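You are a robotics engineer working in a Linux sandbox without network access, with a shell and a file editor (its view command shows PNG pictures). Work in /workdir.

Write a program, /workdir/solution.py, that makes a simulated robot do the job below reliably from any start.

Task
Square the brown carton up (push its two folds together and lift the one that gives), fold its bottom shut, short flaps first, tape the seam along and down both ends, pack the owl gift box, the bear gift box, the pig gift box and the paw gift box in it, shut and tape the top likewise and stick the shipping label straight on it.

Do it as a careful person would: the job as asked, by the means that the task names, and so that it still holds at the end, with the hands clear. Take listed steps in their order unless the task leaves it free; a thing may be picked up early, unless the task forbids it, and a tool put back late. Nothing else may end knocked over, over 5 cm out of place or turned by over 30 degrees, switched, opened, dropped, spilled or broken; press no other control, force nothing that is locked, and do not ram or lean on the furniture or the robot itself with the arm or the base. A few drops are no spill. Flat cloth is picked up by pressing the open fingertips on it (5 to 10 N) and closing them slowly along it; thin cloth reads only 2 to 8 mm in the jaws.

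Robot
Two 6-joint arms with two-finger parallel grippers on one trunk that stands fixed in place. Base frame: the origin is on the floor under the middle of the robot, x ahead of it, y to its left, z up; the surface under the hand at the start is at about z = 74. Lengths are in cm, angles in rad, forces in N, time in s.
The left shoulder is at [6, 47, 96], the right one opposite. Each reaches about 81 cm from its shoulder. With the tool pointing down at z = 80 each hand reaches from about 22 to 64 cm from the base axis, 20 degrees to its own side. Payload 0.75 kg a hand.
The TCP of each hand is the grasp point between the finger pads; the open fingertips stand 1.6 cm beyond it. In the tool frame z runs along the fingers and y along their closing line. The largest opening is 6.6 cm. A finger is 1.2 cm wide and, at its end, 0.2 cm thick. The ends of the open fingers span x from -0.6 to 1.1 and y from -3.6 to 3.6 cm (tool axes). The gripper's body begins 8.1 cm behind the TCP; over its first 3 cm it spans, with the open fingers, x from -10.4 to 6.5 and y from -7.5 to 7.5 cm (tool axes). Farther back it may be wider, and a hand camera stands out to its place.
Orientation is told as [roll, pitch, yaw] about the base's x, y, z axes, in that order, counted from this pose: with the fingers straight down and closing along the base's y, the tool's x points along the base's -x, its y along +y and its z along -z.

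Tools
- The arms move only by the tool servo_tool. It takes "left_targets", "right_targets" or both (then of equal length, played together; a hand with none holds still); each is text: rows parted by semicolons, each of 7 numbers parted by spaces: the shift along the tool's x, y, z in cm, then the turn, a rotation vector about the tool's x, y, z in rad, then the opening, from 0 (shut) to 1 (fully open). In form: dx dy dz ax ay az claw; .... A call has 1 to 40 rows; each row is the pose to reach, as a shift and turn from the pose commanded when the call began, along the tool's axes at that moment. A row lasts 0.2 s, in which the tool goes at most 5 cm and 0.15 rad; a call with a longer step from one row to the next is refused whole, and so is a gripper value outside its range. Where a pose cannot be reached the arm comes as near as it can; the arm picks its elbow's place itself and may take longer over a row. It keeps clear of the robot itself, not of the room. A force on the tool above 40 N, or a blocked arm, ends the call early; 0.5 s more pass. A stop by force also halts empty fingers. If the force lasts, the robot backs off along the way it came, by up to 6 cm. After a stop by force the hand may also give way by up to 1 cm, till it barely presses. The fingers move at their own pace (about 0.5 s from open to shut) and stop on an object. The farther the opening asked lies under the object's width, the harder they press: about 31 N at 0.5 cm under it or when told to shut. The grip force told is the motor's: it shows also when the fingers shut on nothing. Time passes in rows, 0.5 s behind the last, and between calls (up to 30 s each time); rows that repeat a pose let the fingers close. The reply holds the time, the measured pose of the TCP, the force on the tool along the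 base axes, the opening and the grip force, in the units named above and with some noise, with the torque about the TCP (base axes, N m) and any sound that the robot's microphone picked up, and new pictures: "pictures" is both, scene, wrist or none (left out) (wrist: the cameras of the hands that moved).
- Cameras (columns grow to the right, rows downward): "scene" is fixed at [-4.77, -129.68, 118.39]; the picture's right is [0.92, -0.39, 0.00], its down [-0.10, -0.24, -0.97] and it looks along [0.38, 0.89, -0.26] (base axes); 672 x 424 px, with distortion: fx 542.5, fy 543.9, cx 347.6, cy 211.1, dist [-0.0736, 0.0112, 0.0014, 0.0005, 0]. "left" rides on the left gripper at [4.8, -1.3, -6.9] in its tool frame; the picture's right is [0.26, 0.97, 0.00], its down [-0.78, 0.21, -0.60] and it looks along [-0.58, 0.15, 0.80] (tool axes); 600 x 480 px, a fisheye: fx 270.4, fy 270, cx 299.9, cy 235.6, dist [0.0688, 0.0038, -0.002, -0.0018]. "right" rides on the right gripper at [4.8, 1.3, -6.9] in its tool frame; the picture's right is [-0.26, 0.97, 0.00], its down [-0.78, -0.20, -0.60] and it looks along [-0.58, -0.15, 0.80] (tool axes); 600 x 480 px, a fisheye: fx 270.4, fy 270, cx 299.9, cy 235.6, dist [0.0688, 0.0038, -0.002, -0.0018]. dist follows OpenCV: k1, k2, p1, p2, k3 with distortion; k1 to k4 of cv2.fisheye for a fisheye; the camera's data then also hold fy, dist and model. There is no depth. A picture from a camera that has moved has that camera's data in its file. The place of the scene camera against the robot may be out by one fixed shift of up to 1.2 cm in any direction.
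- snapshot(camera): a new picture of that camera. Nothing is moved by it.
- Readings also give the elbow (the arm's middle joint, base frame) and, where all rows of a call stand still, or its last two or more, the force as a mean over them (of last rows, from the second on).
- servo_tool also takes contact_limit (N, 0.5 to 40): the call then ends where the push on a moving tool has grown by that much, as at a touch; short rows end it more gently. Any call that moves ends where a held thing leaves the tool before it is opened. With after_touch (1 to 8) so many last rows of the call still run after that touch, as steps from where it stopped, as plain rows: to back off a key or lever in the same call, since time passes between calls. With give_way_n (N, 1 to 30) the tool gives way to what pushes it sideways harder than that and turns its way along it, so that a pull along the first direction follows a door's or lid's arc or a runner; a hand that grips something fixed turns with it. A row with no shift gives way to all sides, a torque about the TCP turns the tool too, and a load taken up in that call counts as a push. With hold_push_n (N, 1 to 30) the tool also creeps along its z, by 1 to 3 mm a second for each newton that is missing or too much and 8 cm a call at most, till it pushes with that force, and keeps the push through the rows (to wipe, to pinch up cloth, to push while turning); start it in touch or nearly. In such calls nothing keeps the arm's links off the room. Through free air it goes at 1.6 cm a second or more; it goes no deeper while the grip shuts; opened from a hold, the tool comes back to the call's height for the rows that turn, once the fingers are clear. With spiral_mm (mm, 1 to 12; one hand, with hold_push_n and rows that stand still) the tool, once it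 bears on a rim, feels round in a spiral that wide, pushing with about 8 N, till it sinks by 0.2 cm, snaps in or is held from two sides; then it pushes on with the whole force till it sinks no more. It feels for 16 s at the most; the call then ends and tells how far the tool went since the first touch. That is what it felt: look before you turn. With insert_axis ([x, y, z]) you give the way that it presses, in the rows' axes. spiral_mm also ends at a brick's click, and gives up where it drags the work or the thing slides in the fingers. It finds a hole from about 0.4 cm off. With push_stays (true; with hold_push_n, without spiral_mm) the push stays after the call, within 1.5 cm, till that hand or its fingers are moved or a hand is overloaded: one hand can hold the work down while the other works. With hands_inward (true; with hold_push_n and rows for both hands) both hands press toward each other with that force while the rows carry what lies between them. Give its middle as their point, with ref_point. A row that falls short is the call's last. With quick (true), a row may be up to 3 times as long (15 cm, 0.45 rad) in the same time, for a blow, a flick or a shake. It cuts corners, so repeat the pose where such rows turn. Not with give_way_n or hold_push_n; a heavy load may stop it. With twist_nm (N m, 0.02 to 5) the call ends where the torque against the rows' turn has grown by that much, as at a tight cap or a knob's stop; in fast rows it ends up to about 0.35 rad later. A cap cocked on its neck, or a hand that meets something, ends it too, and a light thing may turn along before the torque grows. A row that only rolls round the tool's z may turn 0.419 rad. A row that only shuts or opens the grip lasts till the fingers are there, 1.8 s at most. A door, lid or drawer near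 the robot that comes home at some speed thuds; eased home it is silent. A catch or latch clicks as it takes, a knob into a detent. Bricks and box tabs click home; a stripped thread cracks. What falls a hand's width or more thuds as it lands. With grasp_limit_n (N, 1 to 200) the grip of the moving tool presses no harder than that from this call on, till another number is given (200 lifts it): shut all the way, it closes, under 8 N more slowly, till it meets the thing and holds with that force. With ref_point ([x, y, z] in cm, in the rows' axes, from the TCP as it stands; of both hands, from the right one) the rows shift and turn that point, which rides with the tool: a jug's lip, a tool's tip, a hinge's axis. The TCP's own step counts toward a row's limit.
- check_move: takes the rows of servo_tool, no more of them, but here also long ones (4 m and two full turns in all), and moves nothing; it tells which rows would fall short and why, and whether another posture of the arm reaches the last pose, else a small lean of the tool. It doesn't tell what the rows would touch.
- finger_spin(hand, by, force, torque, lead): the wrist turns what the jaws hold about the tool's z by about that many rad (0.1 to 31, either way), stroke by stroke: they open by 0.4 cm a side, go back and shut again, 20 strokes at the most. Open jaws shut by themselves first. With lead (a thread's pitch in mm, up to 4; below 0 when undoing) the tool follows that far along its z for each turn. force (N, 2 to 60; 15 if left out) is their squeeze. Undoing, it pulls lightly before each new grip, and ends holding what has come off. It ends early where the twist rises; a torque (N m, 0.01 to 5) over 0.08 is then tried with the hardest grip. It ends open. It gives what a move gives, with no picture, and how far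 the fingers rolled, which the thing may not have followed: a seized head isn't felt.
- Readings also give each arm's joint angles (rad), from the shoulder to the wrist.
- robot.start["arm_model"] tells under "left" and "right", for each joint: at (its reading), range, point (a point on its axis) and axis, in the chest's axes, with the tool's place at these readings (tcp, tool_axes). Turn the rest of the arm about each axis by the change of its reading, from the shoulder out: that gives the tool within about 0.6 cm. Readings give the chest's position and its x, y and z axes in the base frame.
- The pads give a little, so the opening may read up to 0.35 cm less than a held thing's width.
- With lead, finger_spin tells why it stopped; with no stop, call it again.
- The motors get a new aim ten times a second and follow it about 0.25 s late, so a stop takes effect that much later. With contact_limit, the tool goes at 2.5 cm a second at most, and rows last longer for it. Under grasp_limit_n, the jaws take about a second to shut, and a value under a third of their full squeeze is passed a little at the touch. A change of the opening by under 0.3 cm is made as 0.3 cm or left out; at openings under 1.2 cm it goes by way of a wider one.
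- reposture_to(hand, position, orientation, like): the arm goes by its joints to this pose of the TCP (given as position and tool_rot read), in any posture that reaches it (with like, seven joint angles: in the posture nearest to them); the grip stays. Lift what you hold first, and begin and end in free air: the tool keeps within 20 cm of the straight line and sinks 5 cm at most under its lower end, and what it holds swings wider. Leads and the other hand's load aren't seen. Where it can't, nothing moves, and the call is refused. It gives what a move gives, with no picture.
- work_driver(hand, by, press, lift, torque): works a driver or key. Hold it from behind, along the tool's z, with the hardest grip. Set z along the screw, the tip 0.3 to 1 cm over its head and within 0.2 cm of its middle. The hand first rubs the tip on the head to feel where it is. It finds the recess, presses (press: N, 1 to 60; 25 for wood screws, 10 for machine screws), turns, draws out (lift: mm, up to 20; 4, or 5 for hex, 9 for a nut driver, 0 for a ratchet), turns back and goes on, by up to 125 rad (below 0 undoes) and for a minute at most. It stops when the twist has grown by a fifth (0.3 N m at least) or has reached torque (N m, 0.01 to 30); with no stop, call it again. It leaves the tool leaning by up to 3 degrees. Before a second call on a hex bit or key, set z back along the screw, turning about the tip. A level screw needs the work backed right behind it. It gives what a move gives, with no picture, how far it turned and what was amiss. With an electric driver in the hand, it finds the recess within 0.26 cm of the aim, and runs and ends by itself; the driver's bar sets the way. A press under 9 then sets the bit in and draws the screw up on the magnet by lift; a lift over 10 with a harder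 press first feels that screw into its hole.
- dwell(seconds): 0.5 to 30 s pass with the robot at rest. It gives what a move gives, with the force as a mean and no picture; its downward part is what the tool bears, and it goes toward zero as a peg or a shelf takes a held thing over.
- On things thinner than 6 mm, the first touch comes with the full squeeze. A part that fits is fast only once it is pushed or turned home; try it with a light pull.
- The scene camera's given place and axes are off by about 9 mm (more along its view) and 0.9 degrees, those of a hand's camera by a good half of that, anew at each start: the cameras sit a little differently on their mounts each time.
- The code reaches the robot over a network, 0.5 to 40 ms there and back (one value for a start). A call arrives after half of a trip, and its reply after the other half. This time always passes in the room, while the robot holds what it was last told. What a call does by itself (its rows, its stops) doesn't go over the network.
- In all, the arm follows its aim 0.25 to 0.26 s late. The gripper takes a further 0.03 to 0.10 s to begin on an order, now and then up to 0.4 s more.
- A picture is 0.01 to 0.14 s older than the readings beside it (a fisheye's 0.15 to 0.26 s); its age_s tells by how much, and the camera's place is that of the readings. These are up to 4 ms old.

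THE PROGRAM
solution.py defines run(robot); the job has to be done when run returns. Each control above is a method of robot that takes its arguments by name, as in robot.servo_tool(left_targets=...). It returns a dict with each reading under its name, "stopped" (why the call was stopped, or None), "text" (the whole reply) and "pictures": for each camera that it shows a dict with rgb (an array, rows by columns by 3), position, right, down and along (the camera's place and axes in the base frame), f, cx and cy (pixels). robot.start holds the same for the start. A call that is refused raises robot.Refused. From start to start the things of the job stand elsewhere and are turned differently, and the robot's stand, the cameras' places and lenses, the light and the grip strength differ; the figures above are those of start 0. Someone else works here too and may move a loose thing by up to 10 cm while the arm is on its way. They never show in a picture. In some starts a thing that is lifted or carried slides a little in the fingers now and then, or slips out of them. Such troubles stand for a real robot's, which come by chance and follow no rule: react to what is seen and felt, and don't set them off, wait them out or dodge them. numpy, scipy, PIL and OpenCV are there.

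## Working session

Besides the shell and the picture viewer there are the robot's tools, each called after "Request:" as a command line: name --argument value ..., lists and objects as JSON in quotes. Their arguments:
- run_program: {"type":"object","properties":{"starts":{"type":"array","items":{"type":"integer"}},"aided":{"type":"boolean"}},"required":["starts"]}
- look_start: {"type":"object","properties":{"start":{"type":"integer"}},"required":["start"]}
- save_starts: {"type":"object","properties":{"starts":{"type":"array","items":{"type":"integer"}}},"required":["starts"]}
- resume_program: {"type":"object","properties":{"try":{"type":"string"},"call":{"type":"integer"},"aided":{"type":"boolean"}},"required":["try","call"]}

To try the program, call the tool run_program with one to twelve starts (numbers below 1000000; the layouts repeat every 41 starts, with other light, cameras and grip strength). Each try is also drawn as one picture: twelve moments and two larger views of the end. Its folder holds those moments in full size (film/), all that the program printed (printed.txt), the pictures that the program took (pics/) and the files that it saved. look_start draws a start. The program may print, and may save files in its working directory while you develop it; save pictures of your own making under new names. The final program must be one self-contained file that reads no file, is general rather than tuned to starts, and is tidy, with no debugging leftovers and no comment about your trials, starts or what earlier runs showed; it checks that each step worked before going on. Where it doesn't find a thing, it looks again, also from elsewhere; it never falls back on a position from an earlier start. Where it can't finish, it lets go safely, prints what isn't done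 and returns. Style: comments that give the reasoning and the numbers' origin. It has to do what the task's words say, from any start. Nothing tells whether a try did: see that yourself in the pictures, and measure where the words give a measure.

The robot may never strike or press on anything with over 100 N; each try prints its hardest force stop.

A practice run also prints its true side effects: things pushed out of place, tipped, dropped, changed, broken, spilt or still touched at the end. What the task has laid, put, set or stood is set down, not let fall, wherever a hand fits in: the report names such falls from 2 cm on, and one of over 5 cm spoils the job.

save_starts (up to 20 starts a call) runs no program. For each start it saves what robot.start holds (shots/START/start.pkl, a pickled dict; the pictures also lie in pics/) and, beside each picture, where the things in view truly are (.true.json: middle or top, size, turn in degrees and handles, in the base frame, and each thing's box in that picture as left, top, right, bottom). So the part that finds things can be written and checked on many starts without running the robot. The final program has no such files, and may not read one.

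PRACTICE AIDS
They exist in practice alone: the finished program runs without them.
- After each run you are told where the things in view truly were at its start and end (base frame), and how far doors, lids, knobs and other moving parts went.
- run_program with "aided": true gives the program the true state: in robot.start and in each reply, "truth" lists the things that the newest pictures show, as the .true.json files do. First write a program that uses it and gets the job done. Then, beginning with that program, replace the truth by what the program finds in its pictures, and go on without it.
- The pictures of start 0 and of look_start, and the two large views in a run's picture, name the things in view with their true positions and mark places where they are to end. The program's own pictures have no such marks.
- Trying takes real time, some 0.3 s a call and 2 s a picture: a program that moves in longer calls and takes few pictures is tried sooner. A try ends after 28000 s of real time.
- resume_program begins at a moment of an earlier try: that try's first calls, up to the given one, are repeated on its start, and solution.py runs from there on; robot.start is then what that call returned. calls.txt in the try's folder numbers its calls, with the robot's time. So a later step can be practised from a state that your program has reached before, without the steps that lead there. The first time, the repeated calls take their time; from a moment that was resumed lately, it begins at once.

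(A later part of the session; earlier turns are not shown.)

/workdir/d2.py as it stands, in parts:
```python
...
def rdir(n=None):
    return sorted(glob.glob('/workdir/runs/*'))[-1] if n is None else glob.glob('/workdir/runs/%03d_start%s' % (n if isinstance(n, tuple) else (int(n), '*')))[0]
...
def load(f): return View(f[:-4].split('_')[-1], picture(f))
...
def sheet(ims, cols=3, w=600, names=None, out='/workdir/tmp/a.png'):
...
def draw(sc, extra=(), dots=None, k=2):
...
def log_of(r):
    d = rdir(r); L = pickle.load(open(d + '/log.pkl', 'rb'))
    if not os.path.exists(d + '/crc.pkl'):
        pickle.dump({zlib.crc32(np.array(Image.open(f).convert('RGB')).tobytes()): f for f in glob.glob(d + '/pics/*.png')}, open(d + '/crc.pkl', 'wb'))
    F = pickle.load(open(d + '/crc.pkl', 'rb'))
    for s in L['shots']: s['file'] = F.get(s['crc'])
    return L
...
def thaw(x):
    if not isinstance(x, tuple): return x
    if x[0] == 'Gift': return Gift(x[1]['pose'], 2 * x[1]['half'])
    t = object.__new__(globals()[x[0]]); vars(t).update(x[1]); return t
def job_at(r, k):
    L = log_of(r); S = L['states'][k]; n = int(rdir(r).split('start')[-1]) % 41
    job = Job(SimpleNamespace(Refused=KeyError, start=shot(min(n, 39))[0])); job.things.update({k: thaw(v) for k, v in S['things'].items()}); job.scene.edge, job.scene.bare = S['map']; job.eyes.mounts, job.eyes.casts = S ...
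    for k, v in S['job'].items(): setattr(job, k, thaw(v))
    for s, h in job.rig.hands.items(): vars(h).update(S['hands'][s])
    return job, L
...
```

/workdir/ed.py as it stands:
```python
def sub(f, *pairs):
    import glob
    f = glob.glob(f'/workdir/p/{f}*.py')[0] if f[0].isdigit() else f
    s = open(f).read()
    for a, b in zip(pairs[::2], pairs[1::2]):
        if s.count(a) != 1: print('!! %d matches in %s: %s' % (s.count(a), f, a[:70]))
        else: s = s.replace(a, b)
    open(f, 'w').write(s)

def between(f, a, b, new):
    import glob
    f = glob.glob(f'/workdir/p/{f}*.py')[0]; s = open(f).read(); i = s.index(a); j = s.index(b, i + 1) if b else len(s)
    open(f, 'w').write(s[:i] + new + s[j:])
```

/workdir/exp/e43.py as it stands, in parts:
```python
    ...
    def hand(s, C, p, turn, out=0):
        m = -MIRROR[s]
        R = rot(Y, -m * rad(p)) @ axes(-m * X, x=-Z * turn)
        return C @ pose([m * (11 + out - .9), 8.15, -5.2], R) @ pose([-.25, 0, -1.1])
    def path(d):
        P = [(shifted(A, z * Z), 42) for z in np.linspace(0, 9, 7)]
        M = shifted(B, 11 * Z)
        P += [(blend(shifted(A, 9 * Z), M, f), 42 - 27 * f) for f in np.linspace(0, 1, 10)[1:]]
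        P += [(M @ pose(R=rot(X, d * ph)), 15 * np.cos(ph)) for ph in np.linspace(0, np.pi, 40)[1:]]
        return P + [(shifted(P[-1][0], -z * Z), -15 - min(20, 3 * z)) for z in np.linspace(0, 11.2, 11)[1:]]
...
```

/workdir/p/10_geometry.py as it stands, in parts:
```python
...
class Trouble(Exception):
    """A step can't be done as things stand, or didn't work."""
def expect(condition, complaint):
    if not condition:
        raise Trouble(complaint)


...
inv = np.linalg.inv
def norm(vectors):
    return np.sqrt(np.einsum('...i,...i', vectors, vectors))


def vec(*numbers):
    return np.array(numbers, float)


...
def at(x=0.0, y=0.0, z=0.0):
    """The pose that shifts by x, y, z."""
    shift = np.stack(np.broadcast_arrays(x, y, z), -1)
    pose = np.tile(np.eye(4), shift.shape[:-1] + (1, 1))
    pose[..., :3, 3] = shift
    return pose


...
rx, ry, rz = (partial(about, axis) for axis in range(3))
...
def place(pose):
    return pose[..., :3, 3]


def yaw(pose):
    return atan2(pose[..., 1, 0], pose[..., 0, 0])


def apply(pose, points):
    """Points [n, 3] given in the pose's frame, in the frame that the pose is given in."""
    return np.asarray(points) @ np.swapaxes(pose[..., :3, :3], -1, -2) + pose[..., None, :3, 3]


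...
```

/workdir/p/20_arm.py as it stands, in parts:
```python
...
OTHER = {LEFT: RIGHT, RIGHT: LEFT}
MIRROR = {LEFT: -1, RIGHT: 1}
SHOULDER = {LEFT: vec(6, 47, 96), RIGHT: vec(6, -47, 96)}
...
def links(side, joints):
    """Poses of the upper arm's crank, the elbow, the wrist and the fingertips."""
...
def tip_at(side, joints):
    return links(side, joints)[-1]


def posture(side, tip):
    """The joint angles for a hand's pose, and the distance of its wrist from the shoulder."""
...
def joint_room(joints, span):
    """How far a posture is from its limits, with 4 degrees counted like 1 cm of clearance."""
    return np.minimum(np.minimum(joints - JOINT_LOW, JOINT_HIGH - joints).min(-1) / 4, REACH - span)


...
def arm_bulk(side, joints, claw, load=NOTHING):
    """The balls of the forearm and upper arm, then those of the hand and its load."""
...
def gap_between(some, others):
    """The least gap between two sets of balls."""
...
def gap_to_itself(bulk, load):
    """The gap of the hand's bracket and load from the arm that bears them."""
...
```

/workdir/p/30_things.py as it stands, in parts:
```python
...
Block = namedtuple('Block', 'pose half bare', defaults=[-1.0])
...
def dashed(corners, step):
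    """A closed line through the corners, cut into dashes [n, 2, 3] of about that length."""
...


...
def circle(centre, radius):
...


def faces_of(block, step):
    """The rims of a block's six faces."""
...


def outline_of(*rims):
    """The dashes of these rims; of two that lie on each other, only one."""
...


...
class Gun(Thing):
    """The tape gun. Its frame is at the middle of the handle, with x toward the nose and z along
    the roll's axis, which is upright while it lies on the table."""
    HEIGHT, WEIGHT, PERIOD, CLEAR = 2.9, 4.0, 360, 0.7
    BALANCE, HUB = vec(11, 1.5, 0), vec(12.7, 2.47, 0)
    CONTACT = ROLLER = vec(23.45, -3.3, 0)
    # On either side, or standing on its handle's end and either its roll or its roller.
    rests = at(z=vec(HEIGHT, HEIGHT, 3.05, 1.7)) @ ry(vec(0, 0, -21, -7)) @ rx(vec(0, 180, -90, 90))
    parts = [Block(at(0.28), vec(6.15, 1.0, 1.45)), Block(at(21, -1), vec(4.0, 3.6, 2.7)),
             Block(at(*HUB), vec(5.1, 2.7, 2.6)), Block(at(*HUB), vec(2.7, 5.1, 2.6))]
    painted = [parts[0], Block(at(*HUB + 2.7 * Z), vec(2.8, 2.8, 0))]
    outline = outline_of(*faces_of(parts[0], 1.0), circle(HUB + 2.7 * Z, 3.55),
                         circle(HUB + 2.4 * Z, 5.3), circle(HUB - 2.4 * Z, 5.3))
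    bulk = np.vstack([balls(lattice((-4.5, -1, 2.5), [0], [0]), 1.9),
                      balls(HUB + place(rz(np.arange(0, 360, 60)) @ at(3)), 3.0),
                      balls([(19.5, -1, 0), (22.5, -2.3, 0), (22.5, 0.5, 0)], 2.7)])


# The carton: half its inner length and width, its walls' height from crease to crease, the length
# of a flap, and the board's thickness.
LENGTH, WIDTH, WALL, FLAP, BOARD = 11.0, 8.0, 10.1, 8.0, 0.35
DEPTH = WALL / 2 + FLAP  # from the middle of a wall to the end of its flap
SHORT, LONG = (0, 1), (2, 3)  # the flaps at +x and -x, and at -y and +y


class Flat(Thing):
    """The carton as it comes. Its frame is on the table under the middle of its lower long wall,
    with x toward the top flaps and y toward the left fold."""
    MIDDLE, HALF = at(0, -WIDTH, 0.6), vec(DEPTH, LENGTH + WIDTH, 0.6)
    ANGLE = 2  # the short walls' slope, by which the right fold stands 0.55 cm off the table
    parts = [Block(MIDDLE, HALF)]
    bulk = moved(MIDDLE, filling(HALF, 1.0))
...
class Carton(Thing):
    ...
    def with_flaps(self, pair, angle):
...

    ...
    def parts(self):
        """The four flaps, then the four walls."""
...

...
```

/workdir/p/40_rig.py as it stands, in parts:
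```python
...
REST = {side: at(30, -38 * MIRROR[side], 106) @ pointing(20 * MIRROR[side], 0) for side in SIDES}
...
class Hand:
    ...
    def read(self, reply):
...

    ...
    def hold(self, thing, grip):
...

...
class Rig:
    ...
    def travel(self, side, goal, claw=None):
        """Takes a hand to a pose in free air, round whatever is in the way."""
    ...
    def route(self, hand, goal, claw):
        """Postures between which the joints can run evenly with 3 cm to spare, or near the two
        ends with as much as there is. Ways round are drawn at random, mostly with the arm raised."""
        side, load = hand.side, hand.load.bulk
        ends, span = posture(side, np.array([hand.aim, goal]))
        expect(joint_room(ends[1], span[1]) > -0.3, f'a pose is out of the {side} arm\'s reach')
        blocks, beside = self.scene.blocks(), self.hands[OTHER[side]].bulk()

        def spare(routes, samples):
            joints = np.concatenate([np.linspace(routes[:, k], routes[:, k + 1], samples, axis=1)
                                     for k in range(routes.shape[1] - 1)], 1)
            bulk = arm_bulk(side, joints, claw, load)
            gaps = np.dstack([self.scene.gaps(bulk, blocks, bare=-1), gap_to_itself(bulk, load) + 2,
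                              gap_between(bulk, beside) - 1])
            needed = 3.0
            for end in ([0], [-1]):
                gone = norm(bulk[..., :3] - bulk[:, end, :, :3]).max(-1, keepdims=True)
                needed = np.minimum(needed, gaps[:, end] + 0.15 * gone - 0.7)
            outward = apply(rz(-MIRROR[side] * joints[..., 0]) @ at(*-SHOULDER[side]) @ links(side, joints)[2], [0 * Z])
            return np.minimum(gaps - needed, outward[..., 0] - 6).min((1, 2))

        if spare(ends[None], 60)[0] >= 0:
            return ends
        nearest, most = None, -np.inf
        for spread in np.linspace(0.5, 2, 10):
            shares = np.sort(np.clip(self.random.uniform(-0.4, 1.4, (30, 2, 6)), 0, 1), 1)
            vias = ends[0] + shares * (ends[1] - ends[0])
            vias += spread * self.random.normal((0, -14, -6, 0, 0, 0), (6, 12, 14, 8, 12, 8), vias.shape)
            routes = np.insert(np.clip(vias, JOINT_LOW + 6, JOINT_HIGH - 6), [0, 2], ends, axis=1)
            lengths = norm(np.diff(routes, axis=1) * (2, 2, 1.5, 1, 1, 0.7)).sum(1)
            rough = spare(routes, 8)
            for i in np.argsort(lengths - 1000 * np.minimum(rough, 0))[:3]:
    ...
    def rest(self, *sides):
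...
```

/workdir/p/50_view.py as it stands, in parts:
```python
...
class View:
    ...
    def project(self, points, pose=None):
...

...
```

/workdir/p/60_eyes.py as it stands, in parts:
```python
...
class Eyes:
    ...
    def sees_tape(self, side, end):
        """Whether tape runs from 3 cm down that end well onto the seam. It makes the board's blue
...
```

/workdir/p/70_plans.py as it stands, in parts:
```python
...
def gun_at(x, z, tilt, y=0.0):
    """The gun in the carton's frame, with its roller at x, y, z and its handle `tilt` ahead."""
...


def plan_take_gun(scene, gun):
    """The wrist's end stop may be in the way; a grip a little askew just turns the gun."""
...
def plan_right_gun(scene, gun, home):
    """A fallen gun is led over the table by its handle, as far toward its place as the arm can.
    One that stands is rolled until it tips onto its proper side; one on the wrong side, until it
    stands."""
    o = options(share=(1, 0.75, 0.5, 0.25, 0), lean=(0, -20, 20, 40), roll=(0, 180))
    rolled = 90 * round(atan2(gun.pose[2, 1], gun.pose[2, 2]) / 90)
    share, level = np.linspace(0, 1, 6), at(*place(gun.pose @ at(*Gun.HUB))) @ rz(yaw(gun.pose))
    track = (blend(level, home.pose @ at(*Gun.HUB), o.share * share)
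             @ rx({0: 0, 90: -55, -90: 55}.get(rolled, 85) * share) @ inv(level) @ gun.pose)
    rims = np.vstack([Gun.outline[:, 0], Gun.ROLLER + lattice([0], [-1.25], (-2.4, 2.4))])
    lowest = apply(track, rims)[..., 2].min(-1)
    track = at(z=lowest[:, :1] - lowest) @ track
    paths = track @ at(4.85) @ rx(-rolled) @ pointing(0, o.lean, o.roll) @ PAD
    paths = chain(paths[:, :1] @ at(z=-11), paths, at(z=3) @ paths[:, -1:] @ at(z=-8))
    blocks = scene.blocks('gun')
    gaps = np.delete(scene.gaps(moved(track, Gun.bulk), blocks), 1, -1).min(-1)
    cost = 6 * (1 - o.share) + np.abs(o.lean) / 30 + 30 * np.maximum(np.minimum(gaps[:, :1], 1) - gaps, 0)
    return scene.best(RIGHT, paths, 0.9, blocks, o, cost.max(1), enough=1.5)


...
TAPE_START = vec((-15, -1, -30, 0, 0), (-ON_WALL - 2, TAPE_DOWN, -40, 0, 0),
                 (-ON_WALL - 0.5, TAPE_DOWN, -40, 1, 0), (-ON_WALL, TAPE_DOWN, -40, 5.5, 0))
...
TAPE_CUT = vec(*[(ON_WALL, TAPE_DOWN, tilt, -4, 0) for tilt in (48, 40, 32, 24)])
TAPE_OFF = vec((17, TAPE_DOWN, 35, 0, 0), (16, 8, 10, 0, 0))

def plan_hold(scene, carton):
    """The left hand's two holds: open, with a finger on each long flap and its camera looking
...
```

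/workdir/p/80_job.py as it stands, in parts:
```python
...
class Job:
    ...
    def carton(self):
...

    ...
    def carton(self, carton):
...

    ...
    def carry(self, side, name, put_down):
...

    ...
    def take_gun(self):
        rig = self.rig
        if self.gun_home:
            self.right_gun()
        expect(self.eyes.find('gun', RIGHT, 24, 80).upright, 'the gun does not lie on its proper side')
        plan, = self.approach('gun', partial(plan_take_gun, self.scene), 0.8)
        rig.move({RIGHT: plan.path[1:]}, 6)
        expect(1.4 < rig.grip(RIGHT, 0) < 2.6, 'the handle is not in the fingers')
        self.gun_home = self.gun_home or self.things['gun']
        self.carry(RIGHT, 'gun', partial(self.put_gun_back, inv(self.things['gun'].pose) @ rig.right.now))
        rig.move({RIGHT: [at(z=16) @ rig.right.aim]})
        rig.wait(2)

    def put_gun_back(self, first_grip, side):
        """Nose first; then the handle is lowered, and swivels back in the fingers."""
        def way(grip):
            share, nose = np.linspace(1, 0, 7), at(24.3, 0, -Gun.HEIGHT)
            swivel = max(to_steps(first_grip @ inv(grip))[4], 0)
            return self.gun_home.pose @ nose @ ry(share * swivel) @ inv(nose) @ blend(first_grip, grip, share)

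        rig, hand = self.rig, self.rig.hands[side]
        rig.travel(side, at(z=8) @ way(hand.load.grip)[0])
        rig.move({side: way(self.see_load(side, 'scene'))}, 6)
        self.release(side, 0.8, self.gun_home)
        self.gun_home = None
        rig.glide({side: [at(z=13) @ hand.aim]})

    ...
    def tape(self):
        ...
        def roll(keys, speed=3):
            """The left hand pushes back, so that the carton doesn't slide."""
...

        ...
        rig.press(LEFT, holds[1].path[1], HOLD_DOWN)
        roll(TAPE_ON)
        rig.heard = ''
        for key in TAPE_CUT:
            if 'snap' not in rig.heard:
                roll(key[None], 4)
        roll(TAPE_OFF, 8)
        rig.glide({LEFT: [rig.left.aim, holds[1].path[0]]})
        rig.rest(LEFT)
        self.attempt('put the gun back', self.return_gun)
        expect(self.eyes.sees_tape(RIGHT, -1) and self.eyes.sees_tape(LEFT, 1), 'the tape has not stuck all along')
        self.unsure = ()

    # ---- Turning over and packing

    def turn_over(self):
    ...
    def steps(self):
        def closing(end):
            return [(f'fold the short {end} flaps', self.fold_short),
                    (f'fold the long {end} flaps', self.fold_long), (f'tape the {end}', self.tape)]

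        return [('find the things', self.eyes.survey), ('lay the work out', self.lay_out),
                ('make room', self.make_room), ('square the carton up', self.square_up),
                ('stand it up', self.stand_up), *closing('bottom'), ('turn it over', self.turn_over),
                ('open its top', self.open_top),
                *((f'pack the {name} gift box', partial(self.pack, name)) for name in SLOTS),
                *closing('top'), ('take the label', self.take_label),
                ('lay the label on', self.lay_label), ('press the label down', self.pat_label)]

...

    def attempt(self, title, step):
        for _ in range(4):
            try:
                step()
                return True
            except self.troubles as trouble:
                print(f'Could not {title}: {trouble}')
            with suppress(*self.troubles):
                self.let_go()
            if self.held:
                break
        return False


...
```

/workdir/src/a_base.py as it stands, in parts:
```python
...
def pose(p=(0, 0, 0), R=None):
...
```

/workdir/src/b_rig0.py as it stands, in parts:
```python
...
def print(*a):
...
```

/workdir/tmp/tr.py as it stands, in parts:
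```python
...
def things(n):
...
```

View /workdir/tmp/a.png

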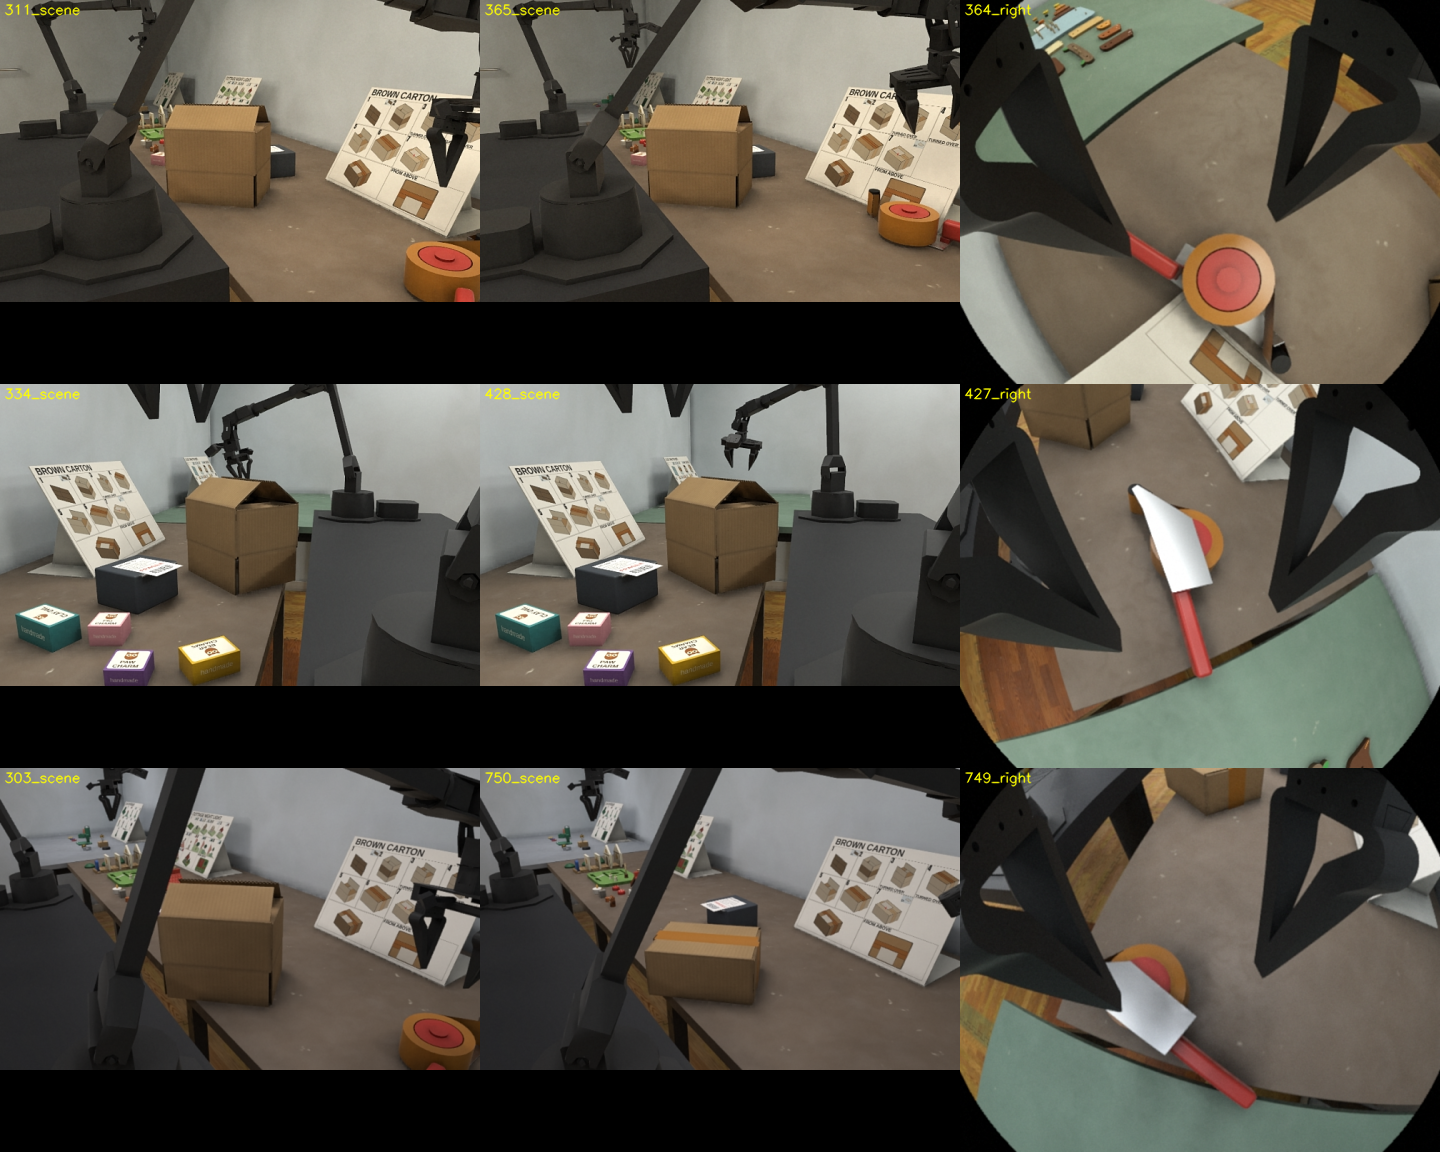

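```bash
cd /workdir && export OMP_NUM_THREADS=1 OPENBLAS_NUM_THREADS=1; grep -n -A8 "gun" truth.py | head -30; sed -n '/^class Thing/,/^class Gift/p;/^FIXED/,/    def ranked/p' p/30_things.py; sed -n '1,/^class Eyes/p' p/60_eyes.py
```

```text
14:    if name == 'gun':
15:        t = T.get('red tape gun')
16-        if not t: return None
17-        if t['tilt'] < 3: return Gun(at(*t['centre'][:2], 76.9) @ rz(t['yaw']) @ at(-9.33, -1.73))
18-        def res(p):
19-            G = guess.pose @ from_steps(p); u = G[:3, 0]
20-            return np.r_[(place(G) - t['handles'][0]) / .03, (place(G @ at(9.33, 1.73)) - t['centre']) / .03, (np.degrees(np.arccos(np.clip(G[2, 2], -1, 1))) - t['tilt']) / .3, wrap(yaw(G) - t['yaw']) / .3 * min(1, 8 * np.hypot(*u[:2]))]
21-        return Gun(guess.pose @ from_steps(least_squares(res, np.zeros(6)).x))
22-    if name == 'flat':
23-        t = T.get('brown carton inside')
class Thing:
    """Something with a pose. Its blocks (`parts`), the edges that can be seen on it (`outline`) and
    the blocks that bear its colour (`painted`) are given in its own frame."""
    parts = ()
    painted = property(lambda self: self.parts)
    PERIOD = 180  # turned by so much, it looks the same
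    CLEAR = 0.8  # about this share of its outline shows as edges in a picture
    WEIGHT, BALANCE, CONTACT = 0.0, 0 * Z, 0 * Z  # where a held thing is heavy, or pushed with

    def __init__(self, pose):
        self.pose = pose

    @property
    def upright(self):
        return self.pose[2, 2] > 0.7

    @property
    def middle(self):
        return place(self.pose @ np.mean([part.pose for part in self.painted], 0))

    def but(self, **changes):
        twin = object.__new__(type(self))
        vars(twin).update(vars(self), **changes)
        return twin

    def blocks(self):
        return [part._replace(pose=self.pose @ part.pose) for part in self.parts]

    def fallen(self):
        """The thing on the table under where it is, in each of the ways in which it can rest."""
        ground = at(*place(self.pose)[:2], TABLE) @ rz(yaw(self.pose))
        return [self.but(pose=ground @ rest) for rest in self.rests]

    def varied(self, change, frame):
        """The thing shifted and turned by six numbers, in the given frame."""
        return self.but(pose=frame @ from_steps(change[:6]) @ inv(frame) @ self.pose)


GIFT_SIZES = {'owl': (9.2, 5.4, 4.2), 'bear': (7.0, 5.0, 3.2),
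              'pig': (5.2, 5.2, 3.4), 'paw': (5.2, 5.2, 2.8)}


class Gift(Thing):
FIXED = [Block(at(-2.5, 0, 80.3), vec(20.5, 60, 3)), Block(at(-22, 3, 125), vec(5, 9, 45)),
         Block(at(5, 47, 88), vec(9, 9, 5)), Block(at(5, -47, 88), vec(9, 9, 5))]
TABLE_TOP = Block(at(50, 0, TABLE - 50), vec(200, 200, 50))
MAP_X, MAP_Y = np.arange(10, 95, 0.5), np.arange(-95, 70, 0.5)

# One way of doing a step: the hand and its waypoints, the least clearance on the way, how much is
# wrong with it in all, the balls that it sweeps, and the values of the options that it took.
Plan = namedtuple('Plan', 'side path room cost swept choice')


def shortfall(room, enough):
    """What too little clearance costs; a collision costs far more."""
    return np.maximum(enough - room, 0) ** 2 + 30 * np.maximum(0.1 - room, 0)


def least_room(plans):
    return min(plan.room for plan in plans)


class Scene:
    """What is known of the table: the job's things, its near edge, and where else it is bare."""

    def __init__(self):
        self.things = {}
        self.edge = vec(0, 17)  # x = edge[0] * y + edge[1]
        # Distance from the nearest foreign thing. Until the table has been seen it is taken to
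        # be covered with them, about 20 cm high.
        self.bare = np.full((len(MAP_X), len(MAP_Y)), -9.0)

    def blocks(self, *left_out):
        return [block for name, thing in self.things.items() if name not in left_out
                for block in thing.blocks()]

    def without(self, *names, **added):
        scene = Scene()
        scene.edge, scene.bare = self.edge, self.bare
        scene.things = {name: thing for name, thing in self.things.items() if name not in names} | added
        return scene

    def inside_edge(self, points):
        return points[..., 0] - np.polyval(self.edge, points[..., 1])

    def gap_to_foreign(self, bulk):
        """Of foreign things only the ground is known. They are taken to rise from it at 2 in 1,
        which is steeper than the leaflet that leans behind the work."""
        i = np.clip((bulk[..., 0] - MAP_X[0]) * 2, 0, len(MAP_X) - 1).astype(int)
        j = np.clip((bulk[..., 1] - MAP_Y[0]) * 2, 0, len(MAP_Y) - 1).astype(int)
        rise = np.maximum(bulk[..., 2] - TABLE - 2, 0)
        return (0.9 * self.bare[i, j] + 0.45 * rise - bulk[..., 3]).min(-1)

    def gaps(self, bulk, blocks, bare=3.0):
        """Clearances of a set of balls, one for each obstacle, along the last axis."""
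        blocks = [TABLE_TOP._replace(bare=bare), *FIXED, *blocks]
        gaps = [self.gap_to_foreign(bulk), *(gap_to_block(bulk, block) for block in blocks)]
        return np.stack(np.broadcast_arrays(*gaps), -1)

    def ranked(self, side, paths, claw, blocks, choices, cost=0.0, load=NOTHING, beside=NOTHING,
# ---- Finding things

# The bounds of each thing's colour less the table's, measured under many lights.
WHITE = (-0.26, 0.0, 0.3), (0.02, 0.22, 9)
PAINTS = {'carton': ((-0.1, -0.9, -1.5), (0.45, -0.09, 1)), 'gun': ((0.42, -0.2, -2), (9, 0.3, 1)),
          'feeder': WHITE, 'label': WHITE,
          'owl': ((-9, 0.0, -2), (-0.27, 0.22, 1)), 'bear': ((-0.2, -9, -1), (0.16, -0.29, 1)),
          'pig': ((0.05, 0.07, -0.6), (0.36, 0.2, 1)), 'paw': ((-0.08, 0.22, -1.2), (0.3, 9, 1))}

# How far off a thing may be: shifts and turns, and for a carton also its skew and its four flaps.
ON_TABLE = vec(1.2, 1.2, 0.03, 0.1, 0.1, 6)
ASKEW = vec(1.2, 1.2, 1, 2.5, 2.5, 6)  # as it seems before the robot is calibrated
STANDING = vec(1.2, 1.2, 0.15, 0.7, 0.7, 5, 3, 12, 12, 12, 12)
LYING = vec(1.5, 2.5, 0.3, 0.2, 0.2, 6, 8, 3, 3, 3, 3)
IN_HAND = vec(0.4, 0.15, 0.4, 1.5, 7, 1.5)
# How far off the robot may be: a camera on its mount, each joint's zero and the arm's foot; and
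# what the joints' play adds to that in any one picture.
MOUNT = {'scene': vec(0.7, 0.7, 1.1, 0.7, 0.7, 0.7), **dict.fromkeys(SIDES, vec(0.3, 0.3, 0.4, 0.4, 0.4, 0.4))}
FAULTS = vec(1.2, 1.2, 1.2, 3, 2, 2, 0.6, 0.6, 0.6)
PLAY = {'scene': vec(0.15, 0.15, 0.15, 0.06, 0.06, 0.06), **dict.fromkeys(SIDES, vec(0.15, 0.15, 0.15, 0.3, 0.3, 0.3))}

Guess = namedtuple('Guess', 'merit thing')  # a merit of 1 is what a right guess usually has


def best_of(*guesses):
    return max(guesses, key=lambda guess: guess.merit)


def shown(view, mask, thing, poses, scale=1.0):
    """For each pose, the share of the thing's painted parts that lies on the mask. What can't be
    seen counts a third."""
    points = np.vstack([apply(part.pose, part.half * lattice(
        *(np.linspace(-0.8, 0.8, int(1.2 + np.sqrt(1.5 * h))) for h in part.half))) for part in thing.painted])
    points = points.mean(0) + scale * (points - points.mean(0))
    return view.sample(np.where(view.clear, mask - 1 / 3, 0), view.project(apply(poses, points))).mean(-1) + 1 / 3


def expected(thing):
    """The thing as it should be, and how far from that it may be."""
    if not isinstance(thing, Carton):
        return thing, ON_TABLE if thing.upright else ASKEW
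    if not thing.upright:
        return thing, LYING
    thing = thing.put_at(thing)
    if thing.flaps[list(LONG)].min() > 80:
        return thing.with_flaps(SHORT + LONG, 90), np.r_[STANDING[:7], np.ones(4)]
    return thing, STANDING


def around(thing, distance, angle):
    x, y, _ = thing.middle[:, None] + np.arange(-distance, distance + 1)
    return x, y, np.arange(-angle, angle + 1, 10)


def likely_poses(view, mask, thing, xs, ys, turns):
    """The few places where the thing's shape best matches a patch of its colour: the patch fills
    the shape, but not the shape enlarged."""
    middle = thing.middle
    spots = lattice(xs, ys, [middle[2]])
    spots = spots[view.sample(ndimage.maximum_filter(mask, 15), view.project(spots)) > 0.5]
    poses = (at(*spots.T)[:, None] @ rz(turns) @ at(*-middle) @ thing.pose).reshape(-1, 4, 4)
    scores = np.concatenate([2 * shown(view, mask, thing, some) - shown(view, mask, thing, some, 1.5)
                             for some in np.array_split(poses, len(poses) // 9000 + 1)])
    for _ in range(8):
        if scores.max(initial=0) > 0.5:
            best = poses[scores.argmax()]
            scores[(norm(place(poses) - place(best)) < 5) & (np.abs(wrap(yaw(poses) - yaw(best))) < 19)] = 0
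            yield best


class Eyes:
```

```bash
cd /workdir && export OMP_NUM_THREADS=1 OPENBLAS_NUM_THREADS=1; cat > tmp/q.py <<'EOF'
exec(open('d2.py').read())
np.set_printoptions(precision=0)
ims=[]
for s in (50,58,59,44,93,64):
  for k in (7,16):
    try: job,L=job_at((96,s),k)
    except KeyError: continue
    rig=job.rig; gun=job.things['gun']; p=plan_take_gun(job.scene,gun); h=rig.right
    h.now=h.aim=p.path[-1]; job.carry(RIGHT,'gun',print); h.aim=h.now=at(z=16)@h.aim; h.claw=.3
    job.carton=job.carton.with_flaps(range(4),90); rig.left.now=plan_hold(job.scene,job.carton)[0].path[1]
    g=h.load.grip; dots=[]
    for a,b in ((h.aim,job.carton.pose@gun_at(*TAPE_START[0,:3])@g),(job.carton.pose@gun_at(*TAPE_OFF[-1,:3])@g,at(z=8)@p.path[-1])):
        h.aim=a; R=rig.route(h,b,.3); J=np.concatenate([np.linspace(u,v,20) for u,v in zip(R,R[1:])]); G=tip_at(RIGHT,J)@inv(g); P=apply(G,[Gun.BALANCE])[:,0]; dots.append(P)
        print(s,k,len(R),'len %.0f'%norm(np.diff(P,axis=0)).sum(),'zmax %.0f'%(P[:,2].max()-74),R[0],R[-1]); rig.left.now=REST[LEFT]
    if k==7:
        lk=[l for l in L['looks'] if l['name']=='gun' and l['kind']=='glance'][-1]; t=thaw(lk['true']); print('  last',place(t.pose),round(yaw(t.pose)),t.pose[2,:3]*100,'home',place(gun.pose),round(yaw(gun.pose)))
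        ims.append(draw(job.scene,[gun,t],np.vstack(dots),3)[60:,180:])
sheet(ims,3,315)
EOF
python3 tmp/q.py
```

```text
50 7 2 len 43 zmax 26 [-51.  23.  94.  46.  71.  72.] [  4.  25.  70.  54.  73. -44.]
50 7 4 len 92 zmax 41 [ 80.   5.  69. -29.  68.  26.] [-51.  31.  98.  50.  63.  62.]
  last [ 70. -64.  77.] 106 [  0.   0. 100.] home [ 41. -75.  77.] 38
58 7 2 len 28 zmax 26 [-42.  -3. 130.  58.  44.  80.] [ -2.  12.  89.  56.  69. -51.]
58 7 4 len 98 zmax 47 [ 83.   2.  73. -35.  72.  35.] [-42.  10. 135.  76.  37.  55.]
  last [ 43. -73.  76.] 83 [   6.    4. -100.] home [ 36. -63.  77.] 18
59 7 4 len 29 zmax 27 [-29.  -1. 128.  58.  32.  94.] [ -2.  20.  77.  54.  72. -48.]
59 7 4 len 94 zmax 54 [ 78.   1.  74. -31.  68.  29.] [-29.  11. 133.  88.  27.  60.]
  last [ 54. -76.  76.] 157 [   7.   -2. -100.] home [ 41. -59.  77.] 12
59 16 4 len 29 zmax 24 [-30.  -2. 129.  58.  32.  93.] [ -2.  24.  86.  59.  64. -59.]
59 16 4 len 85 zmax 43 [ 77.   1.  89. -36.  55.  39.] [-30.  11. 133.  88.  26.  60.]
44 7 4 len 27 zmax 26 [-27.   3. 123.  56.  45.  82.] [  4.  23.  73.  54.  71. -45.]
44 7 4 len 90 zmax 52 [ 80.   6.  68. -30.  68.  27.] [-27.  14. 127.  73.  38.  61.]
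  last [ 43. -56.  77.] 32 [  0.   0. 100.] home [ 43. -56.  77.] 32
44 16 4 len 27 zmax 24 [-27.   3. 122.  56.  45.  82.] [  5.  29.  79.  58.  65. -56.]
44 16 4 len 80 zmax 41 [ 80.   3.  87. -34.  54.  35.] [-27.  15. 127.  72.  38.  61.]
93 7 4 len 34 zmax 28 [-21.  -5. 133.  44.  14. 126.] [ -0.  10.  91.  51.  64. -52.]
93 7 4 len 100 zmax 44 [ 85.   5.  70. -40.  76.  32.] [-21.   8. 138. 128.  13.  41.]
  last [ 42. -58.  77.] -7 [  0.   0. 100.] home [ 41. -57.  77.] -14
93 16 4 len 47 zmax 35 [-21.  -5. 133.  45.  14. 125.] [ -1.  14. 100.  58.  56. -66.]
93 16 4 len 97 zmax 46 [ 85.   2.  88. -44.  65.  43.] [-21.   8. 138. 127.  13.  41.]
64 7 4 len 35 zmax 30 [ -7.  -3. 130.  37.  13. 135.] [  4.  25.  69.  52.  71. -47.]
64 7 4 len 125 zmax 60 [ 80.   4.  71. -32.  67.  25.] [ -7.  10. 135. 131.  10.  40.]
  last [ 45. -52.  77.] 4 [  0.   0. 100.] home [ 44. -49.  77.] 1
64 16 4 len 64 zmax 46 [ -8.  -3. 130.  39.  13. 133.] [  7.  29.  78.  56.  63. -57.]
64 16 4 len 110 zmax 59 [ 81.   3.  87. -36.  55.  34.] [ -8.  10. 135. 130.  11.  41.]
```

View /workdir/tmp/a.png

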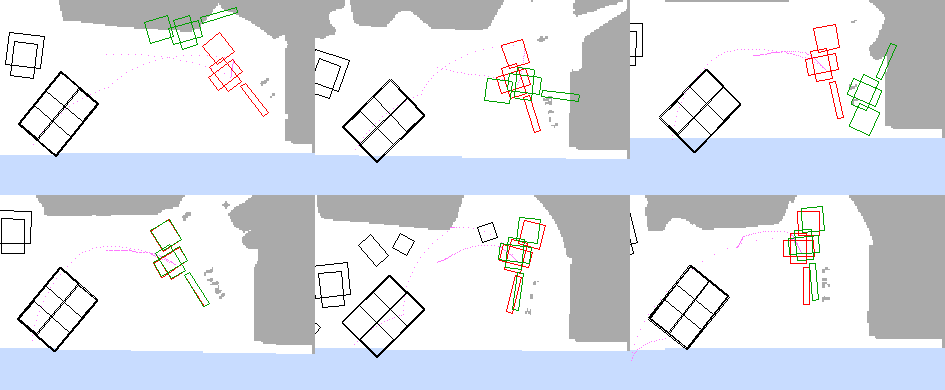

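```bash
cd /workdir && export OMP_NUM_THREADS=1 OPENBLAS_NUM_THREADS=1; cat > tmp/q.py <<'EOF'
exec(open('d2.py').read())
ims=[]
for s,ks in ((58,(38,46,52)),(59,(97,109))):
    d=rdir((96,s)); L=log_of((96,s)); F=pickle.load(open(d+'/crc.pkl','rb'))
    for k in ks:
        l=L['looks'][k]; cam,crc,pose=l['views'][0]; v=load(F[crc]); v.pose=pose; t=thaw(l['true']).pose; print(s,k,place(t),t[2,:3],thaw(l['after']).pose[2,:3])
        y,x=np.meshgrid(np.arange(10,-8,-.0625),np.arange(-8,28,.0625),indexing='ij')
        px=np.float32(v.project(apply(t,np.dstack([x,y,0*x-2.9]).reshape(-1,3)))).reshape(*x.shape,2)
        im=cv2.remap(v.rgb,px[...,0],px[...,1],cv2.INTER_CUBIC)
        for a in range(-5,28,5):
            for b in range(-5,10,5): cv2.circle(im,((a+8)*16,(10-b)*16),2+2*(a==b==0),(0,255,0),-1)
        ims.append(im)
sheet([ims[i] for i in (0,2,3,4)],2,576)
EOF
python3 tmp/q.py; sed -n '1,/^class Thing/p' p/30_things.py | head -50; grep -n -A14 "^def hidden" p/*.py | cut -d- -f3-
```

```text
58 38 [ 42.59 -72.62  76.1 ] [ 0.06  0.04 -1.  ] [0.15 0.99 0.07]
58 46 [ 42.59 -72.62  76.1 ] [ 0.06  0.04 -1.  ] [0.14 0.99 0.03]
58 52 [ 42.59 -72.62  76.1 ] [ 0.06  0.04 -1.  ] [0.17 0.97 0.19]
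59 97 [ 54.29 -75.98  76.1 ] [ 0.07 -0.02 -1.  ] [ 0.02 -0.01 -1.  ]
59 109 [ 54.29 -75.98  76.1 ] [ 0.07 -0.02 -1.  ] [ 0.02 -0.02 -1.  ]
# ==== The things ==================================================================================
# Their measures were taken from the things themselves.

TABLE = 74.0

# A block is a solid cuboid. Balls whose depth is under `bare` may touch it.
Block = namedtuple('Block', 'pose half bare', defaults=[-1.0])


def gap_to_block(bulk, block):
    out = np.abs(apply(inv(block.pose), bulk[..., :3])) - block.half
    deepest = np.maximum(np.maximum(out[..., 0], out[..., 1]), out[..., 2])
    gaps = norm(np.maximum(out, 0)) + np.minimum(deepest, 0) - bulk[..., 3]
    return np.where(bulk[..., 4] < block.bare, 99, gaps).min(-1)


def worked_on(blocks, bare):
    return [block._replace(bare=bare) for block in blocks]


def filling(half, radius):
    """Balls that line a cuboid from within, its corners included."""
    inner = np.maximum(np.asarray(half) - 0.6 * radius, 0)
    grid = lattice(*(np.linspace(-h, h, int(np.ceil(h / radius / 1.3)) + 1) for h in inner))
    return balls(grid[np.isclose(np.abs(grid), inner).any(1)], radius)


def dashed(corners, step):
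    """A closed line through the corners, cut into dashes [n, 2, 3] of about that length."""
    points = np.vstack([np.linspace(a, b, int(norm(b - a) / step + 0.6) or 1, endpoint=False)
                        for a, b in zip(corners, np.roll(corners, -1, 0))])
    return np.stack([points, np.roll(points, -1, 0)], 1)


def rectangle(pose, x, y, step=0.8):
    return dashed(apply(pose, [(x, y, 0), (-x, y, 0), (-x, -y, 0), (x, -y, 0)]), step)


def circle(centre, radius):
    return dashed(centre + place(rz(np.arange(0, 360, 12)) @ at(radius)), np.inf)


def faces_of(block, step):
    """The rims of a block's six faces."""
    turns = [rx(0), rx(180), rx(90), rx(-90), ry(90), ry(-90)]
    sizes = [np.abs(block.half @ turn[:3, :3]) for turn in turns]
    return [rectangle(block.pose @ turn @ at(z=z), x, y, step) for turn, (x, y, z) in zip(turns, sizes)]


def outline_of(*rims):
p/55_fit.py:3:def hidden(eye, points, blocks):
    """Which points lie behind a block. Blocks are shrunk a little, not to hide their own edges."""
    behind = np.zeros(len(points), bool)
    for block in blocks:
        start, *ends = apply(inv(block.pose), np.vstack([eye, points]))
        half = np.maximum(block.half - 0.25, 0.001)
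        low, high = ((sign * half - start) / (ends - start + 1e-9) for sign in (-1, 1))
        enter, leave = np.minimum(low, high).max(1), np.maximum(low, high).min(1)
        behind |= (0 < enter) & (enter < leave) & (enter < 1 - 0.5 / norm(ends - start))
    return behind


def edges_across(view, pixels, tangents, reach):
    """For each point of an outline and each pixel's step across it, how surely there is an edge
    that runs the same way. A faint crease counts nearly as much as a stark edge."""
```

View /workdir/tmp/a.png

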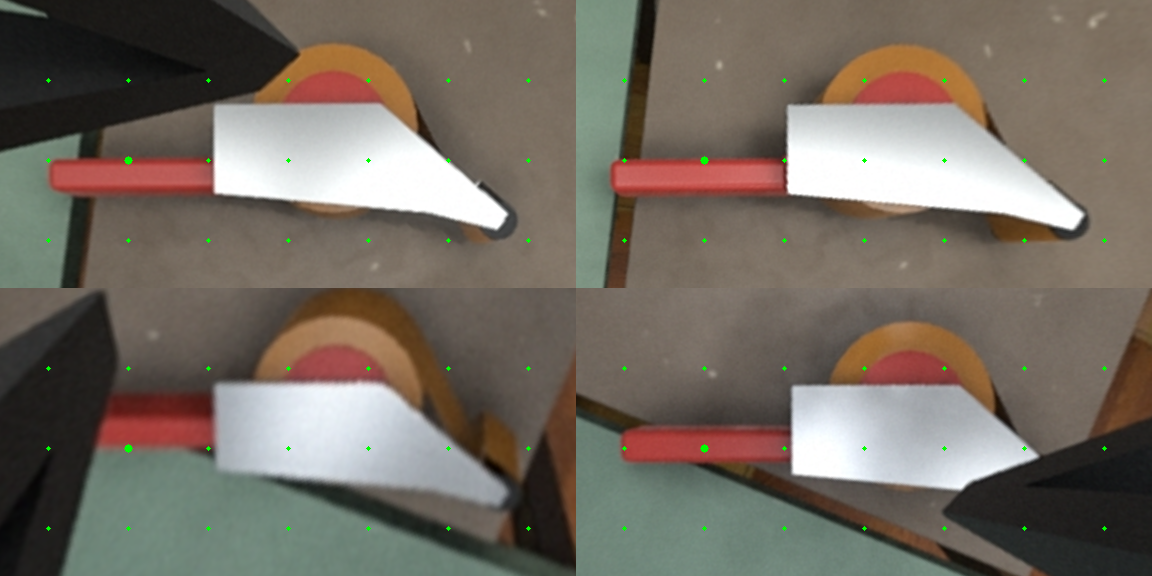

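```bash
cd /workdir && export OMP_NUM_THREADS=1 OPENBLAS_NUM_THREADS=1; cat > tmp/e.py <<'EOF'
from ed import *
sub('30', "vec(HEIGHT, HEIGHT, 3.05, 1.7)) @ ry(vec(0, 0, -21, -7))", "vec(HEIGHT, 2.1, 3.05, 1.7)) @ ry(vec(0, -4, -21, -7))",
"""    painted = [parts[0], Block(at(*HUB + 2.7 * Z), vec(2.8, 2.8, 0))]
    outline = outline_of(*faces_of(parts[0], 1.0), circle(HUB + 2.7 * Z, 3.55),
                         circle(HUB + 2.4 * Z, 5.3), circle(HUB - 2.4 * Z, 5.3))
""", """    rims = outline_of(*faces_of(parts[0], 1.0), circle(HUB + 2.7 * Z, 3.55),
                      circle(HUB + 2.4 * Z, 5.3), circle(HUB - 2.4 * Z, 5.3))
    plate = dashed(np.c_[(5.45, 5.45, 15.8, 23.85, 23.25, 19), (-1.65, 3.95, 3.95, -3, -4, -2.85), [-HEIGHT] * 6], 1.0)
""", """(22.5, 0.5, 0)], 2.7)])
""", """(22.5, 0.5, 0)], 2.7)])

    @property
    def capsized(self):
        \"\"\"Then it shows the metal plate that it should lie on, which hides most of the roll.\"\"\"
        return self.pose[2, 2] < -0.7

    @property
    def painted(self):
        return [self.parts[0], Block(at(*self.HUB + 2.7 * Z), vec(2.8, 2.8, 0))][:1 if self.capsized else 2]

    @property
    def outline(self):
        x, y, _ = self.rims[:, 0].T
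        return np.vstack([self.rims[(x < 5.4) | (y > 4)], self.plate]) if self.capsized else self.rims
""")
sub('70', "Gun.outline[:, 0]", "Gun.rims[:, 0]")
between('40', "        def spare(routes, samples):", "        nearest, most = None", '''        end_bulk = arm_bulk(side, ends, claw, load)

        def gaps(bulk):
            return np.concatenate([self.scene.gaps(bulk, blocks, bare=-1), gap_to_itself(bulk, load)[..., None] + 2,
                                   gap_between(bulk, beside)[..., None] - 1], -1)

        def spare_at(joints):
            bulk, needed = arm_bulk(side, joints, claw, load), 3.0
            for end in end_bulk:
                gone = norm(bulk[..., :3] - end[:, :3]).max(-1, keepdims=True)
                needed = np.minimum(needed, gaps(end) + 0.15 * gone - 0.7)
            outward = apply(rz(-MIRROR[side] * joints[..., 0]) @ at(*-SHOULDER[side]) @ links(side, joints)[2], [0 * Z])
            return np.minimum(gaps(bulk) - needed, outward[..., 0] - 6).min(-1)

        def spare(routes, samples):
            return spare_at(np.linspace(routes[:, :-1], routes[:, 1:], samples)).min((0, 2))

        def low_route():
            """The even way, with each pose raised or lowered till it just clears what is below."""
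            heights, k = np.arange(24, -41, -2), np.arange(24)
            joints, span = posture(side, at(z=heights) @ tip_at(side, np.linspace(*ends, len(k)))[:, None])
            barred = np.where(joint_room(joints, span) > least_joint_room, spare_at(joints) < 0.5, heights < 0)
            floor = np.where(barred, heights + 2, heights[-1]).max(1).clip(max=heights[0])
            floor[[0, -1]] = 0
            smoothed = (floor - 4 * np.abs(k - k[:, None])).max(1)
            return np.vstack([ends[:1], joints[k, (heights[0] - smoothed) // 2], ends[1:]])

        # A load is carried low, so that it doesn't fall far if it slips.
        for route in [low_route(), ends] if hand.load.weight else [ends]:
            if spare(route[None], 120 // len(route))[0] >= 0:
                return route
''')
sub('40', """        expect(joint_room(ends[1], span[1]) > -0.3, f'a pose is out of the {side} arm\\'s reach')
""", """        expect(joint_room(ends[1], span[1]) > -0.3, f'a pose is out of the {side} arm\\'s reach')
        least_joint_room = min(*joint_room(ends, span), 3) - 0.5
""", "self.hands[OTHER[side]].bulk()\n\n        end_bulk", "self.hands[OTHER[side]].bulk()\n        end_bulk")
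sub('80', "[at(z=16) @ rig.right.aim]", "[at(z=8) @ rig.right.aim]", "rig.travel(side, at(z=8) @ way(", "rig.travel(side, at(z=5) @ way(",
"""        rig.rest(LEFT)
        self.attempt('put the gun back', self.return_gun)
        expect(self.eyes.sees_tape(RIGHT, -1) and self.eyes.sees_tape(LEFT, 1), 'the tape has not stuck all along')
        self.unsure = ()
""", """        rig.rest(LEFT)
        self.unsure = ()
        self.attempt('put the gun back', self.return_gun)
        if not (self.eyes.sees_tape(RIGHT, -1) and self.eyes.sees_tape(LEFT, 1)):
            self.unsure = LONG
            raise Trouble('the tape has not stuck all along')
""", "('press the label down', self.pat_label)]", "('press the label down', self.pat_label),\n                ('put the gun back', self.return_gun)]",
"""    def attempt(self, title, step):
        for _ in range(4):""", """    def attempt(self, title, step):
        for _ in range(6):""")
sub('70', "(16, 8, 10, 0, 0))", "(16, 5, 10, 0, 0))")
EOF
PYTHONPATH=. python3 tmp/e.py; grep -n "WEIGHT" p/30_things.py; cat > tmp/q.py <<'EOF'
exec(open('d2.py').read())
np.set_printoptions(precision=0)
for s in (50,58,59,44,93,64,54,78):
  for k in (7,16):
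    try: job,L=job_at((96,s),k)
    except KeyError: continue
    rig=job.rig; gun=job.things['gun']; p=plan_take_gun(job.scene,gun); h=rig.right
    h.now=h.aim=p.path[-1]; job.carry(RIGHT,'gun',print); h.claw=.3; g0=h.load.grip; o=[]
    job.carton=job.carton.with_flaps(range(4),90)
    for sw in (0,15):
      g=at(4.85)@ry(-sw)@at(-4.85)@g0; h.hold(gun,g); nose=at(24.3,0,-2.9)
      rig.left.now=plan_hold(job.scene,job.carton)[0].path[1]
      for a,b in ((at(z=8)@p.path[-1],job.carton.pose@gun_at(*TAPE_START[0,:3])@g),(job.carton.pose@gun_at(*TAPE_OFF[-1,:3])@g,at(z=5)@gun.pose@nose@ry(sw)@inv(nose)@g)):
        h.aim=a; R=rig.route(h,b,.3); J=np.concatenate([np.linspace(u,v,20) for u,v in zip(R,R[1:])]); G=tip_at(RIGHT,J)@inv(g); P=apply(G,[Gun.BALANCE])[:,0]
        o.append('n%d len%3.0f z%.0f j%3.0f'%(len(R),norm(np.diff(P,axis=0)).sum(),P[:,2].max()-74,np.abs(np.diff(R,axis=0)).max())); rig.left.now=REST[LEFT]
    print(s,k,' | '.join(o))
EOF
time python3 tmp/q.py
```

```text
64:    WEIGHT, BALANCE, CONTACT = 0.0, 0 * Z, 0 * Z  # where a held thing is heavy, or pushed with
129:    HEIGHT, WEIGHT, PERIOD, CLEAR = 2.9, 4.0, 360, 0.7
50 7 n26 len 59 z26 j 10 | n26 len 89 z38 j 14 | n26 len 54 z26 j 11 | n4 len101 z44 j 66
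58 7 n26 len 53 z28 j 18 | n26 len 75 z38 j 12 | n26 len 46 z27 j 12 | n26 len 77 z38 j 11
59 7 n26 len 55 z29 j 21 | n26 len 71 z37 j 16 | n4 len 41 z27 j 48 | n26 len 74 z38 j 13
59 16 n26 len 45 z22 j 22 | n26 len 69 z30 j 18 | n26 len 45 z22 j 14 | n26 len 69 z30 j 13
44 7 n26 len 52 z29 j 16 | n26 len 69 z37 j 13 | n4 len 78 z50 j 75 | n4 len108 z46 j 75
44 16 n26 len 47 z21 j 16 | n26 len 65 z30 j 10 | n26 len 44 z21 j 13 | n26 len 64 z30 j  8
93 7 n26 len 66 z29 j 24 | n26 len 89 z37 j 24 | n26 len 78 z31 j 15 | n4 len121 z52 j104
93 16 n26 len 59 z22 j 28 | n26 len 87 z29 j 28 | n26 len 67 z25 j 21 | n26 len 84 z29 j 37
64 7 n26 len 67 z30 j 28 | n4 len138 z72 j169 | n26 len 83 z34 j 30 | n26 len 83 z36 j 69
64 16 n26 len 60 z26 j 30 | n26 len 80 z29 j 44 | n26 len 75 z33 j 40 | n26 len 80 z29 j 53
54 7 n26 len 72 z28 j 24 | n26 len 90 z37 j 27 | n26 len 85 z33 j 19 | n26 len 94 z37 j 22
54 16 n26 len 65 z23 j 25 | n26 len 87 z30 j 28 | n26 len 74 z31 j 21 | n26 len 90 z29 j 24
78 7 n26 len 56 z29 j 22 | n26 len 76 z37 j 16 | n26 len 57 z27 j 12 | n26 len 81 z38 j 17
78 16 n26 len 51 z19 j 23 | n26 len 73 z30 j 18 | n26 len 54 z20 j 13 | n26 len 75 z30 j 16
real	0m10.544s
user	0m9.115s
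sys	0m0.836s
```

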